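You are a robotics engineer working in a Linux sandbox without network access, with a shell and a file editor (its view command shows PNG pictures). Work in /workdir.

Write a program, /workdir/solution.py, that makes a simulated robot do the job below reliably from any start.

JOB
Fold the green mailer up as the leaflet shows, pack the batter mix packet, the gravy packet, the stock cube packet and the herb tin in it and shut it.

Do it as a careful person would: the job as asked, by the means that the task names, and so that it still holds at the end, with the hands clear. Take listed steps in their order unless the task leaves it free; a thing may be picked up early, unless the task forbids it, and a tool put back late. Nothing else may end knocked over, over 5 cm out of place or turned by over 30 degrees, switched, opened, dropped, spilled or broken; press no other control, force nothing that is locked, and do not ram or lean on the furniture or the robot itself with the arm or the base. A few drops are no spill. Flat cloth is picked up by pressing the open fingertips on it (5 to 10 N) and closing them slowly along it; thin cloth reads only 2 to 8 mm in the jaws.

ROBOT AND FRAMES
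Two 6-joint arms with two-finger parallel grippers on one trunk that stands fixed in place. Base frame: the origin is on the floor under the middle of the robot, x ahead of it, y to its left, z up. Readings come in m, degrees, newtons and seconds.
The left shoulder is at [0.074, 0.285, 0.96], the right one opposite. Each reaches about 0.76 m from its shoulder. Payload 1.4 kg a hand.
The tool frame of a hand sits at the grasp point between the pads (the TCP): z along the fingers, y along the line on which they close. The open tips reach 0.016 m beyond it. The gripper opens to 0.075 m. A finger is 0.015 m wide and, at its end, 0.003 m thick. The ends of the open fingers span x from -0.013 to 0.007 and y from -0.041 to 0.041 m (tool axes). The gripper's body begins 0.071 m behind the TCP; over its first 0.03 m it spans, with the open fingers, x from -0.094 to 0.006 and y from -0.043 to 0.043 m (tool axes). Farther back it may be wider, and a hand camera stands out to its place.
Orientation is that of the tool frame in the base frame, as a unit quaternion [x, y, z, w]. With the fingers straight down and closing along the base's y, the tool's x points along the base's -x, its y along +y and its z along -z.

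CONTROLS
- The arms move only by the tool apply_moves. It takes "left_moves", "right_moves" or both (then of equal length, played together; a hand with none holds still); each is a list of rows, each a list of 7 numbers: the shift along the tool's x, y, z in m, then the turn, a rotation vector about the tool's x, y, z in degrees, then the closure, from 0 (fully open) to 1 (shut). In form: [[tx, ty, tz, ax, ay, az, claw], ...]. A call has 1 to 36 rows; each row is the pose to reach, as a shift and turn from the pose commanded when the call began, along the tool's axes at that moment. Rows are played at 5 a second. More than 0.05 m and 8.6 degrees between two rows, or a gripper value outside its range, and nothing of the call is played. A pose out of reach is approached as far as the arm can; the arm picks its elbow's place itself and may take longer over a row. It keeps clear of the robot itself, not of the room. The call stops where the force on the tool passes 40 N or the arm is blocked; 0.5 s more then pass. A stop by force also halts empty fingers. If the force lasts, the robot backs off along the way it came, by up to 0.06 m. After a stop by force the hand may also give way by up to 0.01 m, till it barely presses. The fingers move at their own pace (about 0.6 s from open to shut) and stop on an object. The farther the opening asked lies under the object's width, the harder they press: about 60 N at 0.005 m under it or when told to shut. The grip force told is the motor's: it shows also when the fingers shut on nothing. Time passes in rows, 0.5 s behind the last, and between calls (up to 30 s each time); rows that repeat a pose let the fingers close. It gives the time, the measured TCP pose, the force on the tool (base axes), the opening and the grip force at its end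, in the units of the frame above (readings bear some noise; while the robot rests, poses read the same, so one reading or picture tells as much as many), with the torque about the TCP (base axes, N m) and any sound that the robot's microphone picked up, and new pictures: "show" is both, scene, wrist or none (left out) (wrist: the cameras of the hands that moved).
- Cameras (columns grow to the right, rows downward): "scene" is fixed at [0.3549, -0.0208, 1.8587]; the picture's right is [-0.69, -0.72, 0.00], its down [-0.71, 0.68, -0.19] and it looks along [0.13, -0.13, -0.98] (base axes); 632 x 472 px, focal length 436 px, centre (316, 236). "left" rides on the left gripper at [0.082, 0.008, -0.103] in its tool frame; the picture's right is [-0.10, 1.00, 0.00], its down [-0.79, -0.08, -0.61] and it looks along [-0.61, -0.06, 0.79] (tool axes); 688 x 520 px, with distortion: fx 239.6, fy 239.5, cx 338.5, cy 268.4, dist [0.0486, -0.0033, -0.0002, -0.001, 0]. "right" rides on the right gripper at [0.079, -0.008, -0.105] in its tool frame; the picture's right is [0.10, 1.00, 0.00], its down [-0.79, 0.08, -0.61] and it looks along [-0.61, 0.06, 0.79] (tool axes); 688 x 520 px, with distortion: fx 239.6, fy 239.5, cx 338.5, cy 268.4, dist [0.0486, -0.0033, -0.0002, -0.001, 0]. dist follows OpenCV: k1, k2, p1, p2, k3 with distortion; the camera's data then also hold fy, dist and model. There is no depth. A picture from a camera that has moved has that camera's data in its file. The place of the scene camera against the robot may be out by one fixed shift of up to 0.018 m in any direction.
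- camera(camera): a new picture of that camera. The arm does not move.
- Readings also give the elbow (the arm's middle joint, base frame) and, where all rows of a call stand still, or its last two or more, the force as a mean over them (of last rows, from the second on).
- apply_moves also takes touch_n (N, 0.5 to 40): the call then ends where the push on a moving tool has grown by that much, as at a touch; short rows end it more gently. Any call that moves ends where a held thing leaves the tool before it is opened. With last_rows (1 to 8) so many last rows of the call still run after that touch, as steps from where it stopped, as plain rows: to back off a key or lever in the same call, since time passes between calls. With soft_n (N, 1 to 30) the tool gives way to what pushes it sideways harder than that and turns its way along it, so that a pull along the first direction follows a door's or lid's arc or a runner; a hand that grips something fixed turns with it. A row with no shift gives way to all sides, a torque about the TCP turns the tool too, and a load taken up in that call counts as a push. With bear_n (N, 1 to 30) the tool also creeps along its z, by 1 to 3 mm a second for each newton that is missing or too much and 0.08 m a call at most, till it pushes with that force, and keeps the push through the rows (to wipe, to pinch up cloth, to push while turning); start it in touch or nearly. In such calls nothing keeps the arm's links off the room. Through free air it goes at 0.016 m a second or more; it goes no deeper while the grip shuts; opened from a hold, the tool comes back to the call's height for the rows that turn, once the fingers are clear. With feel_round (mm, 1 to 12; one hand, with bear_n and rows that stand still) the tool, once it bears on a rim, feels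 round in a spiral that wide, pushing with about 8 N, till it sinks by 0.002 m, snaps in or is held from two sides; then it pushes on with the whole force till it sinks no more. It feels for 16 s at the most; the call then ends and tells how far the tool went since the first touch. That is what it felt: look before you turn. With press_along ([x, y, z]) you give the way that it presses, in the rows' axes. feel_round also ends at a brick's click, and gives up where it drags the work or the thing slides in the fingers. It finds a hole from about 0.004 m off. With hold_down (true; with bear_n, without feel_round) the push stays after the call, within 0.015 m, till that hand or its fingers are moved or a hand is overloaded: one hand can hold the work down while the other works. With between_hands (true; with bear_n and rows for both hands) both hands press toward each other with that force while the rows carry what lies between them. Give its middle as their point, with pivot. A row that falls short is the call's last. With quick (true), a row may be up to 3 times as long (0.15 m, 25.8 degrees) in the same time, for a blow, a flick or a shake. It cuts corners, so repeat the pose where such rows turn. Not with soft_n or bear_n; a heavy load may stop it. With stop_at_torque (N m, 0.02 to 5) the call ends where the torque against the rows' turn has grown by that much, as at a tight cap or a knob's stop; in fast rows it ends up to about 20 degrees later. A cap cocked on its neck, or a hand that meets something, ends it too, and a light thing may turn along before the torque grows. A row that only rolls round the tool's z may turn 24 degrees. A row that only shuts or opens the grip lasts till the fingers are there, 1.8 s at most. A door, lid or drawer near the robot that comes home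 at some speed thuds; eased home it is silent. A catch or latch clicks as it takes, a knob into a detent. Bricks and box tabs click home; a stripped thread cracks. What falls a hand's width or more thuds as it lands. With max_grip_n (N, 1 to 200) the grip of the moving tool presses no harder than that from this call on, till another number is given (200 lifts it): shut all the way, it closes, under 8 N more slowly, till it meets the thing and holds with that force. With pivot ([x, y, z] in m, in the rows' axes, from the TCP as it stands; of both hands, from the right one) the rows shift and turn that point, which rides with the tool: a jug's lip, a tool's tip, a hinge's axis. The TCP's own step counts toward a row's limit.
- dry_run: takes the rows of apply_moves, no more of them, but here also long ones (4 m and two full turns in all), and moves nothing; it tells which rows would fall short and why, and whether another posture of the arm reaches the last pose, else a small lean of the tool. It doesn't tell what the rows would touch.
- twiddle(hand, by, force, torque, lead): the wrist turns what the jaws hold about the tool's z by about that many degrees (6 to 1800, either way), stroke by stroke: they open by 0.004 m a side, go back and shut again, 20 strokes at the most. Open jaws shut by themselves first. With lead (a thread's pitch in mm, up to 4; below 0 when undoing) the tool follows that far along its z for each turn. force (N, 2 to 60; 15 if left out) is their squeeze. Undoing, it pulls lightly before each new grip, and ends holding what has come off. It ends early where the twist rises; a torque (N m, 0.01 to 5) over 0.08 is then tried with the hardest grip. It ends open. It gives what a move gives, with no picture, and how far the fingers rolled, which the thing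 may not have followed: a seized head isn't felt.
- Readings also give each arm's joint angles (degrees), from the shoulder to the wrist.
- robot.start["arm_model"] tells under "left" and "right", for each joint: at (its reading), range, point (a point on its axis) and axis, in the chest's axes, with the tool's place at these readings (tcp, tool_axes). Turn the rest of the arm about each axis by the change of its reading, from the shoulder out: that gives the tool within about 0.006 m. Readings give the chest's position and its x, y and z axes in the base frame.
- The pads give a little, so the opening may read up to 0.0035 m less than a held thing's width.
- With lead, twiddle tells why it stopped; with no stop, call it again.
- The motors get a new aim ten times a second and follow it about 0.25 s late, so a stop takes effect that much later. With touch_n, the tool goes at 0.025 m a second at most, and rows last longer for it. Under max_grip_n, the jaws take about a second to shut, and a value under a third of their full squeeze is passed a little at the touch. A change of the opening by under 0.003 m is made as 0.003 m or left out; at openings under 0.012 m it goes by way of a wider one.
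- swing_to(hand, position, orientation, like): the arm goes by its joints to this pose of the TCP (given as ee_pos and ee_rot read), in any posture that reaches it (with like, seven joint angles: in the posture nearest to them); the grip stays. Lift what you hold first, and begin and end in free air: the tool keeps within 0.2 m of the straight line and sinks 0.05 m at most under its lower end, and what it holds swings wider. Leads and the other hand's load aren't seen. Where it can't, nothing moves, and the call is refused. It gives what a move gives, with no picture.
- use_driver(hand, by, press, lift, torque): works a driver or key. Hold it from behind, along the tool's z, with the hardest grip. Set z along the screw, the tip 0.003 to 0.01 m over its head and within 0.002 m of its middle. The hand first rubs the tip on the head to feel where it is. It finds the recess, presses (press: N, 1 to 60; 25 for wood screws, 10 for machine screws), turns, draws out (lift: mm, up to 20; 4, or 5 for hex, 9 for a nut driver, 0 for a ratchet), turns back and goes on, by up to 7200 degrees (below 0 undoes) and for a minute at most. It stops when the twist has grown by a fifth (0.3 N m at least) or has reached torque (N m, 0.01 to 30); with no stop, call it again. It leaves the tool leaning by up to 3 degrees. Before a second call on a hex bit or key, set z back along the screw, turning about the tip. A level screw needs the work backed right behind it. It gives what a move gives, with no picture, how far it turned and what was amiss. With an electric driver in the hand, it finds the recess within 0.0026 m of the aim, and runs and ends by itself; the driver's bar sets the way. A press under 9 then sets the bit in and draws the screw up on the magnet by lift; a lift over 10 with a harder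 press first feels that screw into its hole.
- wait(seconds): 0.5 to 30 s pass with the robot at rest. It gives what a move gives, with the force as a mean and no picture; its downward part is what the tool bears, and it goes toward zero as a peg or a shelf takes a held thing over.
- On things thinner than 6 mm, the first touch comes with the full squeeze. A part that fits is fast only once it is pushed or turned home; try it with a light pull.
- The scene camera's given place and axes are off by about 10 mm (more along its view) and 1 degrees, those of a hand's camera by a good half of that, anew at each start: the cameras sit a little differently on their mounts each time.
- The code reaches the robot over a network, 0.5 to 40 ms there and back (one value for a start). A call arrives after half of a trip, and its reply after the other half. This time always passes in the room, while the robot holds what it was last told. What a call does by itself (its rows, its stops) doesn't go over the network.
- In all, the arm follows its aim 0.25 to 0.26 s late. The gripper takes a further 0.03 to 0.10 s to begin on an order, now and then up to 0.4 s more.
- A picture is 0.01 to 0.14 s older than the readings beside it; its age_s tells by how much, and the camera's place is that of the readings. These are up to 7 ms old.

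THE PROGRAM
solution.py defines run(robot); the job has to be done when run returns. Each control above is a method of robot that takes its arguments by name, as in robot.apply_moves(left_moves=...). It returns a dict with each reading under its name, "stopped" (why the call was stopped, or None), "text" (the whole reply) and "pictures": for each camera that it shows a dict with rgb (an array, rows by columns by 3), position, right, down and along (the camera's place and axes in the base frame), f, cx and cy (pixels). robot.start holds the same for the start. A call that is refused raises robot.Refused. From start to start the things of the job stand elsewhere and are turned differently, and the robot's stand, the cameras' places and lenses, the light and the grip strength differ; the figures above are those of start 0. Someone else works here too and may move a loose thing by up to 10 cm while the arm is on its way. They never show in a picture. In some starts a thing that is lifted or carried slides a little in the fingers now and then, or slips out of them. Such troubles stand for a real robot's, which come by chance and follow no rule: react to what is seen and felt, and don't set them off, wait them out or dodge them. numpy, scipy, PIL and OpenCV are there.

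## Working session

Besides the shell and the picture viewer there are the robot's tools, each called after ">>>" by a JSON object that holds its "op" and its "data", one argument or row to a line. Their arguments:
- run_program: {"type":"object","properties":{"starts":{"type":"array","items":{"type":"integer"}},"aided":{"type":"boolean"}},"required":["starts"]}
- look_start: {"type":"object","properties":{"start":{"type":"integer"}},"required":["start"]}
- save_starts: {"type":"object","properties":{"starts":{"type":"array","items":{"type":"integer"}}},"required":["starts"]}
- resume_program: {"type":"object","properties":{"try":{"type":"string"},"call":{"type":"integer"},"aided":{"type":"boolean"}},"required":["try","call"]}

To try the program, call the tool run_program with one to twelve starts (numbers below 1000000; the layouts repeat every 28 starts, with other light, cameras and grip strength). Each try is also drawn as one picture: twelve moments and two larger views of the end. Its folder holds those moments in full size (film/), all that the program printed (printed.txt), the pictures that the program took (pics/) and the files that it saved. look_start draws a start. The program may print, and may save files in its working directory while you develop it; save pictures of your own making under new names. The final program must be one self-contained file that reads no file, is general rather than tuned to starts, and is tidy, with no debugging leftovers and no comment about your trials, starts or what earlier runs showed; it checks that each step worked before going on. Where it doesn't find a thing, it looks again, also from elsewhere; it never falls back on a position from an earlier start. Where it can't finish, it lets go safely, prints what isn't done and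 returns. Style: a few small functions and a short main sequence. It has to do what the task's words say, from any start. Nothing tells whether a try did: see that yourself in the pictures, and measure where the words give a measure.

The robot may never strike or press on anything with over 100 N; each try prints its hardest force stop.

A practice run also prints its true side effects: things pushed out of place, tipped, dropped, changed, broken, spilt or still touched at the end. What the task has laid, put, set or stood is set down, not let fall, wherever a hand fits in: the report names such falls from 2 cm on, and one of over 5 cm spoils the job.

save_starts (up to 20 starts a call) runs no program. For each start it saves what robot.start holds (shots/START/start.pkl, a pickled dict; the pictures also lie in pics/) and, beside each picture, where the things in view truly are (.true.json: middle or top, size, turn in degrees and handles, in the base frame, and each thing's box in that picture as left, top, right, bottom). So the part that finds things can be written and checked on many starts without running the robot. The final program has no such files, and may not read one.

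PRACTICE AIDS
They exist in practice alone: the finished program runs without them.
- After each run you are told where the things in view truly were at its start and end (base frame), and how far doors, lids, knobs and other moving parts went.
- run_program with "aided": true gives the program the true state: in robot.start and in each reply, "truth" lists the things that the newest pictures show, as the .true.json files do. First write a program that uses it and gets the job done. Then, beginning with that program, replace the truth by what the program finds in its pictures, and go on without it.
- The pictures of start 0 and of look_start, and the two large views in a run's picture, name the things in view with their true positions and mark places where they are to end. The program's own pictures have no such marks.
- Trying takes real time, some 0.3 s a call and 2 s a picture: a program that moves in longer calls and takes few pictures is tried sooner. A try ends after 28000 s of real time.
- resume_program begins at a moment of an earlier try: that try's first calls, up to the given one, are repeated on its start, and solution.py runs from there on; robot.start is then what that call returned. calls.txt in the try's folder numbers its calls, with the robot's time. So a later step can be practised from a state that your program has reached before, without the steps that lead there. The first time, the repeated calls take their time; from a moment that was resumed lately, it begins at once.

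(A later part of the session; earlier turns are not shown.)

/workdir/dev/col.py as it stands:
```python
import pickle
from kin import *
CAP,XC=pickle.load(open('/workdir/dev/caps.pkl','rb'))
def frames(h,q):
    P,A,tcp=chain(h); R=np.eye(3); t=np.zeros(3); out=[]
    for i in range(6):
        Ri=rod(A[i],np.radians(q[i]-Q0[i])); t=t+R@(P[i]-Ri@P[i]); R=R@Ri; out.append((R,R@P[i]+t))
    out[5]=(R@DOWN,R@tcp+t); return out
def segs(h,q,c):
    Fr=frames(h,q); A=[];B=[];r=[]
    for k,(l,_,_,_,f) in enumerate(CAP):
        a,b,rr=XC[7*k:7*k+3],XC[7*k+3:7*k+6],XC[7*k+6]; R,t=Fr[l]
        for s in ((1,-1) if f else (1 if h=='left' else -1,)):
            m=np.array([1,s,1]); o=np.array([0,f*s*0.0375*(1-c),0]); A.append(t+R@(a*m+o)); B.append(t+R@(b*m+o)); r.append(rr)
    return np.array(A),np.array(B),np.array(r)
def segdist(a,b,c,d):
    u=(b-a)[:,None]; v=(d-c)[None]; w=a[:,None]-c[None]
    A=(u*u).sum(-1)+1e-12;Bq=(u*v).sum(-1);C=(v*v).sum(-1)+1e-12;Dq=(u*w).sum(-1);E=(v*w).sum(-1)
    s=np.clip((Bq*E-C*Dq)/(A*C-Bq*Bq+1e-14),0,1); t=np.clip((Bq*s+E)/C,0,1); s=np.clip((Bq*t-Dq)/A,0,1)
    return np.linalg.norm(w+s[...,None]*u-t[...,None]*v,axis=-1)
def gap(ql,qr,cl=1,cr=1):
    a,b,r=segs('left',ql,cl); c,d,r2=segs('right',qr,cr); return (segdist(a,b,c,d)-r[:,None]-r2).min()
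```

```bash
cd /workdir; cat solution.py; wc -l dev/*.py; cat dev/lib.py
```

```text
import sys,time; sys.path.insert(0,'/workdir/dev')
from ops import *
@guard
def run(robot):
    b=Bot3(robot,'/workdir/runs/086_start21/st/569.pkl'); shut3(b)
   59 dev/boxm.py
   19 dev/cam.py
   69 dev/capfit.py
   22 dev/col.py
   28 dev/errfit.py
   50 dev/fit0.py
   10 dev/jl.py
   46 dev/kin.py
  253 dev/lib.py
   41 dev/mock.py
   15 dev/mont.py
  428 dev/ops.py
  103 dev/plan.py
   17 dev/refine.py
 1160 total
import numpy as np, pickle, os
from PIL import Image
from kin import *
from col import gap
SHORT={'front wall':'F','back wall':'B','lid':'Lid','tuck flap':'Tuck','left lid wing':'LW','right lid wing':'RW',
 'left front ear':'LFe','right front ear':'RFe','left back ear':'LBe','right back ear':'RBe','left outer wall':'LO','right outer wall':'RO',
 'left wall top':'LT','right wall top':'RT','left inner wall':'LI','right inner wall':'RI'}
LOG=open('log.txt','a')
def log(*a): print(*a,file=LOG,flush=True)
class Bot:
    def __init__(s,robot,state=None):
        s.robot=robot; s.r=robot.start; s.n=0
        s.cmd={h:s.pose(h) for h in('left','right')}
        s.claw={h:1-min(1,s.r[h+'_finger_gap']/0.075) for h in('left','right')}
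        s.truth={}; s.upd(robot.start)
        if state: s.cmd,s.claw=pickle.load(open(state,'rb'))
    def upd(s,r):
        if 'clock' in r: s.r=r
        s.now={t['name'].replace('green mailer ',''):t for t in r.get('truth',[])}
        s.truth.update(s.now)
    def resync(s):
        for h in s.cmd: s.cmd[h]=s.pose(h)
    def count(s):
        s.n+=1; os.makedirs('st',exist_ok=True); pickle.dump((s.cmd,s.claw),open(f'st/{s.n}.pkl','wb'))
    def pose(s,h): return np.array(s.r[h+'_ee_pos']),Rot.from_quat(s.r[h+'_ee_rot']).as_matrix()
    def angles(s): return ' '.join(f"{v}={s.now[k]['now']:g}" for k,v in SHORT.items() if k in s.now and abs(s.now[k]['now'])>0.15)
    def frame(s):
        m=s.truth['green mailer']; return np.array([m['centre'][0],m['centre'][1],0.74]),rz(m['yaw'])
    def report(s,tag,hands):
        o,M=s.frame() if 'green mailer' in s.truth else (np.zeros(3),np.eye(3))
        t=f"#{s.n} {tag} t={s.r['clock']:.0f}"
        for h in hands:
            p,R=s.pose(h); e=M.T@(p-s.cmd[h][0])*1000
            t+=f" | {h[0]} m{np.round(M.T@(p-o)*1000).astype(int).tolist()} e{np.round(e).astype(int).tolist()} F{np.round(M.T@s.r[h+'_contact_force']).astype(int).tolist()} g{s.r[h+'_finger_gap']*1000:.0f}"
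        m=s.truth.get('green mailer')
        if m: t+=f" | M{m['centre']} {m['yaw']:.0f} {m['tilt']}"
        log(t,'|',s.angles(),('STOP '+str(s.r['stopped'])) if s.r['stopped'] else '',[f'{k}:{v}' for k,v in s.r.items() if 'sound' in k or 'heard' in k] or '')
    def fill(s,paths):
        out={h:[] for h in paths}; cur={h:s.cmd[h] for h in paths}
        for rows in zip(*paths.values()):
            d={h:Rot.from_matrix(cur[h][1].T@r[1]).as_rotvec(degrees=True) for h,r in zip(paths,rows)}
            n=int(1+max(max(np.linalg.norm(r[0]-cur[h][0])/.045,np.linalg.norm(d[h])/8) for h,r in zip(paths,rows)))
            for h,r in zip(paths,rows):
                out[h]+=[(cur[h][0]+k/n*(r[0]-cur[h][0]),cur[h][1]@rv(d[h]*k/n),r[2]) for k in range(1,n+1)]; cur[h]=r[:2]
        return out
    def play(s,paths,tag='',**kw):
        "paths: hand -> list of (p,R,claw), all equally long"
        paths=s.fill(paths); n=len(next(iter(paths.values()))); show=kw.pop('show',None)
        for a in range(0,n,36):
            args={}
            for h,P in paths.items():
                p0,R0=s.cmd[h]
                args[h+'_moves']=[[*map(float,R0.T@(p-p0)),*map(float,Rot.from_matrix(R0.T@R).as_rotvec(degrees=True)),float(c)] for p,R,c in P[a:a+36]]
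            if show and a+36>=n: args['show']=show
            r=s.robot.apply_moves(**args,**kw); s.upd(r)
            for h,P in paths.items():
                p,R,c=P[a:a+36][-1]; s.cmd[h]=(p,R); s.claw[h]=c
            short=[f'{k[:5]}: {v}' for k,v in r.items() if 'out of reach' in k]
            if short: log('   SHORT!',short)
            if r['stopped']: s.resync()
            g=gap(q6(r,'left'),q6(r,'right'),s.claw['left'],s.claw['right'])
            if g<0.012: log('   GAP!',round(g*1000))
            s.count(); s.report(tag,paths)
            if r['stopped']: break
        return r
    def go(s,tag='',step=0.03,turn=7,hold=0,left=None,right=None,**kw):
        "left/right: list of waypoints (p,R,claw), None keeps; lists equally long"
        W={h:w if isinstance(w,list) else [w] for h,w in(('left',left),('right',right)) if w is not None}
        cur={h:(*s.cmd[h],s.claw[h]) for h in W}; paths={h:[] for h in W}
        for i in range(max(len(w) for w in W.values())):
            tg={h:tuple(c if v is None else v for v,c in zip(w[min(i,len(w)-1)],cur[h])) for h,w in W.items()}
            d={h:Rot.from_matrix(cur[h][1].T@tg[h][1]).as_rotvec(degrees=True) for h in W}
            n=int(np.ceil(max([1]+[max(np.linalg.norm(np.array(tg[h][0])-cur[h][0])/step,np.linalg.norm(d[h])/turn) for h in W])-1e-6))
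            for h in W:
                for k in range(1,n+1):
                    f=k/n; paths[h].append((cur[h][0]+f*(np.array(tg[h][0])-cur[h][0]),cur[h][1]@rv(f*d[h]),cur[h][2]+f*(tg[h][2]-cur[h][2])))
                cur[h]=paths[h][-1]
        for h in W: paths[h]+=[paths[h][-1]]*hold
        return s.play(paths,tag,**kw)
    def swing(s,h,p,R,tag='swing',**kw):
        r=s.robot.swing_to(hand=h,position=list(map(float,p)),orientation=list(map(float,Rot.from_matrix(R).as_quat())),**kw); s.upd(r)
        s.cmd[h]=(np.array(p,float),R); s.count(); s.report(tag,[h]); return r
    def wait(s,t,tag='wait'):
        r=s.robot.wait(seconds=t); s.upd(r); s.count(); s.report(tag,['left','right']); return r
    def pic(s,c,name=None):
        r=s.robot.camera(camera=c); s.upd(r); s.count(); p=r['pictures'][c]
        log(f'#{s.n} pic {c} {name or ""} |',s.angles())
        if name: pickle.dump((p,s.r,s.now),open(name+'.pkl','wb')); Image.fromarray(p['rgb']).save(name+'.png')
        return p
def toolR(M,roll,az,tilt):
    "roll: heading of the hypotenuse side (deg, mailer frame, 90=+Y); lean: tip points toward az by tilt"
    return M@rv(np.cross([0,0,-1],[np.cos(np.radians(az)),np.sin(np.radians(az)),0])*tilt)@rz(roll)@DOWN
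def tip(P,R,y=0): return P-R@np.array([-0.003,y,0.016])
def clear(h,q):
    p,R,ps,ax=fk(h,q,True)
    S=[(ps[3],.045),(ps[4],.04),(ps[5],.04),(p+R@[-.044,0,-.12],.04),(p+R@[-.08,.03,-.085],.02),(p+R@[-.08,-.03,-.085],.02),(p+R@[-.01,.03,-.085],.02),(p+R@[-.01,-.03,-.085],.02),(p+R@[.088,0,-.11],.032)]
    return min(np.linalg.norm(np.maximum(0,np.maximum(np.array([-.07,-.43,.84])-c,c-np.array([.17,.43,.89]))))-r for c,r in S)
def fric(h,q): return np.array([.35,.5+.09*abs(grav(h,q)[1]),.6,.7,.65,.6])
CAL21={'left':(np.array([0.72,-5.33,3.98,-4.49,0.81,-0.48]),np.array([0,.25,.05,.07,.94,.24])),
       'right':(np.array([-0.48,2.11,-2.56,2.8,0.49,-1.44]),np.array([0,-.04,.02,.66,-.18,.02]))}
TIP=np.array([-0.003,0,0.016])
def lean(roll,az=0,tilt=0): return toolR(np.eye(3),roll,az,tilt)
class Bot2(Bot):
    "works in the mailer frame, in mm, with the fingertip's true place"
    def __init__(s,robot,state=None,cal=CAL21):
        Bot.__init__(s,robot); s.cal=cal; s.o,s.M=s.frame()
        s.q={h:q6(s.r,h) for h in cal}; s.dir={h:np.zeros(6) for h in cal}; s.aim={h:s.tipm(h) for h in cal}; s.ff=1
        if state:
            s.cmd,s.claw,s.q,s.dir,s.aim,s.o,s.M=pickle.load(open(state,'rb')); s.n=int(os.path.basename(state)[:-4])
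    def count(s):
        s.n+=1; os.makedirs('st',exist_ok=True); pickle.dump((s.cmd,s.claw,s.q,s.dir,s.aim,s.o,s.M),open(f'st/{s.n}.pkl','wb'))
        pickle.dump({k:v for k,v in s.r.items() if k!='pictures'},open(f'st/r{s.n}.pkl','wb'))
    def resync(s):
        for h in s.cmd: s.cmd[h]=s.pose(h); s.q[h]=q6(s.r,h); s.dir[h]=np.zeros(6); s.aim[h]=s.tipm(h)
    def dq(s,h,q): return s.cal[h][0]+s.cal[h][1]*grav(h,q)
    def tipm(s,h):
        q=ik(h,*s.pose(h),q6(s.r,h))[0]; p,R=fk(h,q+s.dq(h,q)); return s.M.T@(p+R@TIP-s.o)*1000,s.M.T@R
    def solve(s,h,P,R,q):
        R=s.M@R; qt,e=ik(h,s.o+s.M@np.array(P)/1000-R@TIP,R,None if q is None else q+s.dq(h,q))
        q=qt-s.cal[h][0]; q=qt-s.dq(h,q)
        if e>1e-3 or np.any(q<LO+1) or np.any(q>HI-1): log('   IK!',h,np.round(P),round(e,4),q.round())
        c=clear(h,qt)
        if c<0.01: log('   PLATFORM!',h,np.round(P),round(c,3))
        return q
    def report(s,tag,hands):
        t=f"#{s.n} {tag}"
        for h in hands:
            P,R=s.tipm(h); e=P-s.aim[h][0]; er=Rot.from_matrix(R@s.aim[h][1].T).as_rotvec(degrees=True)
            f=lambda v:' '.join(str(int(round(x))) for x in v)
            t+=f" | {h[0]}({f(P)}) e({f(e)}) r({f(er)}) F({f(s.M.T@s.r[h+'_contact_force'])}) g{s.r[h+'_finger_gap']*1000:.0f}"
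        m=s.now.get('green mailer')
        if m:
            d=s.M.T@(np.array(m['centre'])-s.o)*1000; y=m['yaw']-np.degrees(np.arctan2(s.M[1,0],s.M[0,0]))
            t+=f" | M({d[0]:.0f} {d[1]:.0f} {d[2]:.0f} y{y:.0f} t{m['tilt']})"
        log(t,s.angles(),('STOP '+str(s.r['stopped'])) if s.r['stopped'] else '',[f'{k}:{v}' for k,v in s.r.items() if 'sound' in k or 'heard' in k] or '')
    def mv(s,tag='',step=25,turn=5,hold=1,left=None,right=None,**kw):
        W={h:w if isinstance(w,list) else [w] for h,w in(('left',left),('right',right)) if w is not None}
        cur={h:(*s.aim[h],s.claw[h]) for h in W}; paths={h:[] for h in W}
        for i in range(max(len(w) for w in W.values())):
            tg={h:tuple(c if v is None else v for v,c in zip(w[min(i,len(w)-1)],cur[h])) for h,w in W.items()}
            d={h:Rot.from_matrix(cur[h][1].T@tg[h][1]).as_rotvec(degrees=True) for h in W}
            n=int(np.ceil(max([1]+[max(np.linalg.norm(np.array(tg[h][0])-cur[h][0])/step,np.linalg.norm(d[h])/turn) for h in W])-1e-6))
            for h in W:
                for k in range(1,n+1):
                    f=k/n; paths[h].append((cur[h][0]+f*(np.array(tg[h][0])-cur[h][0]),cur[h][1]@rv(f*d[h]),cur[h][2]+f*(tg[h][2]-cur[h][2])))
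                cur[h]=paths[h][-1]
        rows={}
        for h in W:
            rows[h]=[]
            for P,R,c in paths[h]+[paths[h][-1]]*hold:
                q=s.solve(h,P,R,s.q[h]); s.dir[h]=np.clip(s.dir[h]+np.clip((q-s.q[h])/0.3,-1,1),-1,1); s.q[h]=q
                g=np.abs(grav(h,q)); fr=fric(h,q)
                rows[h].append((*fk(h,np.clip(q+s.ff*fr*s.dir[h],LO,HI)),c))
            s.aim[h]=cur[h][:2]
        return s.play(rows,tag,**kw)
    def settle(s,*hands,n=3,tol=1.0):
        for it in range(n):
            rows={}
            for h in hands:
                if np.linalg.norm(s.tipm(h)[0]-s.aim[h][0])<tol: continue
                q=ik(h,*s.pose(h),q6(s.r,h))[0]; qc=ik(h,*s.cmd[h],q)[0]; e=s.q[h]-q; fr=fric(h,q)
                new=np.where(np.sign(e)*(qc-q)>0.6*fr,qc+e,s.q[h]+0.9*fr*np.sign(e)); new=np.where(abs(e)<0.12,qc,new)
                s.dir[h]=np.where(abs(e)<0.12,s.dir[h],np.sign(e)); rows[h]=[(*fk(h,new),s.claw[h])]
            if not rows: break
            s.play(rows,'settle')
    def force(s,h): return s.M.T@np.array(s.r.get(h+'_mean force',s.r[h+'_contact_force']))
    def land(s,h,f=3,dz=1.5,zmin=-25):
        while s.force(h)[2]<f and s.aim[h][0][2]>zmin:
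            s.mv('land',hold=2,**{h:(s.aim[h][0]-[0,0,dz],None,None)})
    def jump(s,h,P,R,tag='jump'):
        q=s.solve(h,P,R,None); s.q[h]=q; s.dir[h]=np.zeros(6); s.aim[h]=(np.array(P,float),R)
        return s.swing(h,*fk(h,q),tag,like=list(map(float,np.insert(q,2,0))))
def cosd(a): return np.cos(np.radians(a))
def sind(a): return np.sin(np.radians(a))
KP=np.array([80,80,80,10,10,10.])
class Bot3(Bot2):
    "adds a working point on the tool (pt) and a force fed forward there (F), both per hand"
    def __init__(s,robot,state=None,cal=CAL21):
        s.pt={h:TIP.copy() for h in cal}; s.F={h:np.zeros(3) for h in cal}; s.I={h:np.zeros(6) for h in cal}; s.quiet=False
        Bot2.__init__(s,robot,None,cal)
        if state:
            s.__dict__.update(pickle.load(open(state,'rb')))
    def count(s):
        s.n+=1; os.makedirs('st',exist_ok=True)
        pickle.dump({k:getattr(s,k) for k in 'cmd claw q dir aim o M n pt F I'.split()},open(f'st/{s.n}.pkl','wb'))
        pickle.dump({k:v for k,v in s.r.items() if k!='pictures'},open(f'st/r{s.n}.pkl','wb'))
    def resync(s):
        Bot2.resync(s)
        for h in s.F: s.F[h]=np.zeros(3); s.I[h]=np.zeros(6)
    def use(s,h,y=0,x=-3,z=16):
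        new=np.array([x,y,z])/1000; P,R=s.aim[h]; s.aim[h]=(P+R@(new-s.pt[h])*1000,R); s.pt[h]=new
    def tipm(s,h):
        q=ik(h,*s.pose(h),q6(s.r,h))[0]; p,R=fk(h,q+s.dq(h,q)); return s.M.T@(p+R@s.pt[h]-s.o)*1000,s.M.T@R
    def solve(s,h,P,R,q):
        R=s.M@R; qt,e=ik(h,s.o+s.M@np.array(P)/1000-R@s.pt[h],R,None if q is None else q+s.dq(h,q))
        q=qt-s.cal[h][0]; q=qt-s.dq(h,q)
        if e>1e-3 or np.any(q<LO+1) or np.any(q>HI-1): log('   IK!',h,np.round(P),round(e,4),q.round())
        c=clear(h,qt)
        if c<0.01: log('   PLATFORM!',h,np.round(P),round(c,3))
        return q
    def dforce(s,h,q,F):
        p,R,ps,ax=fk(h,q,True); return np.degrees(np.cross(ax,p+R@s.pt[h]-ps)@(s.M@F)/KP)
    def mv(s,tag='',step=25,turn=5,hold=1,left=None,right=None,fstep=1.5,track=0,gain=.7,cap=4,keep=False,verbose=False,**kw):
        "waypoints (P,R,claw[,F])"
        W={h:w if isinstance(w,list) else [w] for h,w in(('left',left),('right',right)) if w is not None}
        cur={h:(*s.aim[h],s.claw[h],s.F[h]) for h in W}; paths={h:[] for h in W}
        for i in range(max(len(w) for w in W.values())):
            tg={h:tuple(c if v is None else np.array(v,float) for v,c in zip((*w[min(i,len(w)-1)],None),cur[h])) for h,w in W.items()}
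            d={h:Rot.from_matrix(cur[h][1].T@tg[h][1]).as_rotvec(degrees=True) for h in W}
            n=int(np.ceil(max([1]+[max(np.linalg.norm(tg[h][0]-cur[h][0])/step,np.linalg.norm(d[h])/turn,np.linalg.norm(tg[h][3]-cur[h][3])/fstep) for h in W])-1e-6))
            for h in W:
                c,t=cur[h],tg[h]
                for k in range(1,n+1):
                    f=k/n; paths[h].append((c[0]+f*(t[0]-c[0]),c[1]@rv(f*d[h]),c[2]+f*(t[2]-c[2]),c[3]+f*(t[3]-c[3])))
                cur[h]=paths[h][-1]
        for h in W: paths[h]+=[paths[h][-1]]*hold
        n=len(paths[h]); chunk=track or n
        for a in range(0,n,chunk):
            rows={}
            for h in W:
                rows[h]=[]
                if not track and not keep: s.I[h]=np.zeros(6)
                for P,R,c,F in paths[h][a:a+chunk]:
                    q=s.solve(h,P,R,s.q[h]); s.dir[h]=np.clip(s.dir[h]+np.clip((q-s.q[h])/0.3,-1,1),-1,1); s.q[h]=q
                    qc=np.clip(q+s.ff*fric(h,q)*s.dir[h]+s.dforce(h,q,F)+s.I[h],LO,HI)
                    if clear(h,qc)<0.005: log('   PLATFORM cmd!',h,np.round(P))
                    rows[h].append((*fk(h,qc),c))
                s.aim[h]=(P,R); s.F[h]=F
            s.quiet=a+chunk<n and not verbose
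            r=s.play(rows,tag,**kw); s.quiet=False
            if r['stopped']: break
            if track:
                for h in W:
                    q=ik(h,*s.pose(h),q6(s.r,h))[0]; p,R,ps,ax=fk(h,q,True)
                    lim=np.degrees(cap*np.linalg.norm(np.cross(ax,p+R@s.pt[h]-ps),axis=1)/KP)+.7
                    s.I[h]=np.clip(s.I[h]+gain*(s.q[h]-q),-lim,lim)
        return r
    def report(s,tag,hands):
        if s.quiet and not s.r['stopped']: return
        t=f"#{s.n} {tag}"
        for h in hands:
            P,R=s.tipm(h); e=P-s.aim[h][0]; er=Rot.from_matrix(R@s.aim[h][1].T).as_rotvec(degrees=True)
            f=lambda v:' '.join(str(int(round(x))) for x in v)
            t+=f" | {h[0]}({P[0]:.0f} {P[1]:.1f} {P[2]:.1f}) e({f(e)}) r({f(er)}) F({f(s.M.T@s.r[h+'_contact_force'])}) g{s.r[h+'_finger_gap']*1000:.0f}"
        m=s.now.get('green mailer')
        if m:
            d=s.M.T@(np.array(m['centre'])-s.o)*1000; y=m['yaw']-np.degrees(np.arctan2(s.M[1,0],s.M[0,0]))
            t+=f" | M({d[0]:.0f} {d[1]:.0f} {d[2]:.0f} y{y:.0f} t{m['tilt']})"
        log(t,s.angles(),('STOP '+str(s.r['stopped'])) if s.r['stopped'] else '',[l for l in s.r.get('text','').split('\n') if 'click' in l or 'thud' in l or 'sound' in l or 'heard' in l] or '')
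    def both(s,name=None):
        r=s.play({h:[(*s.cmd[h],s.claw[h])] for h in s.cmd},'both',show='both')
        if name:
            for c,p in r.get('pictures',{}).items(): pickle.dump((p,{k:v for k,v in s.r.items() if k!='pictures'},s.now),open(f'{name}_{c}.pkl','wb')); Image.fromarray(p['rgb']).save(f'{name}_{c}.png')
```

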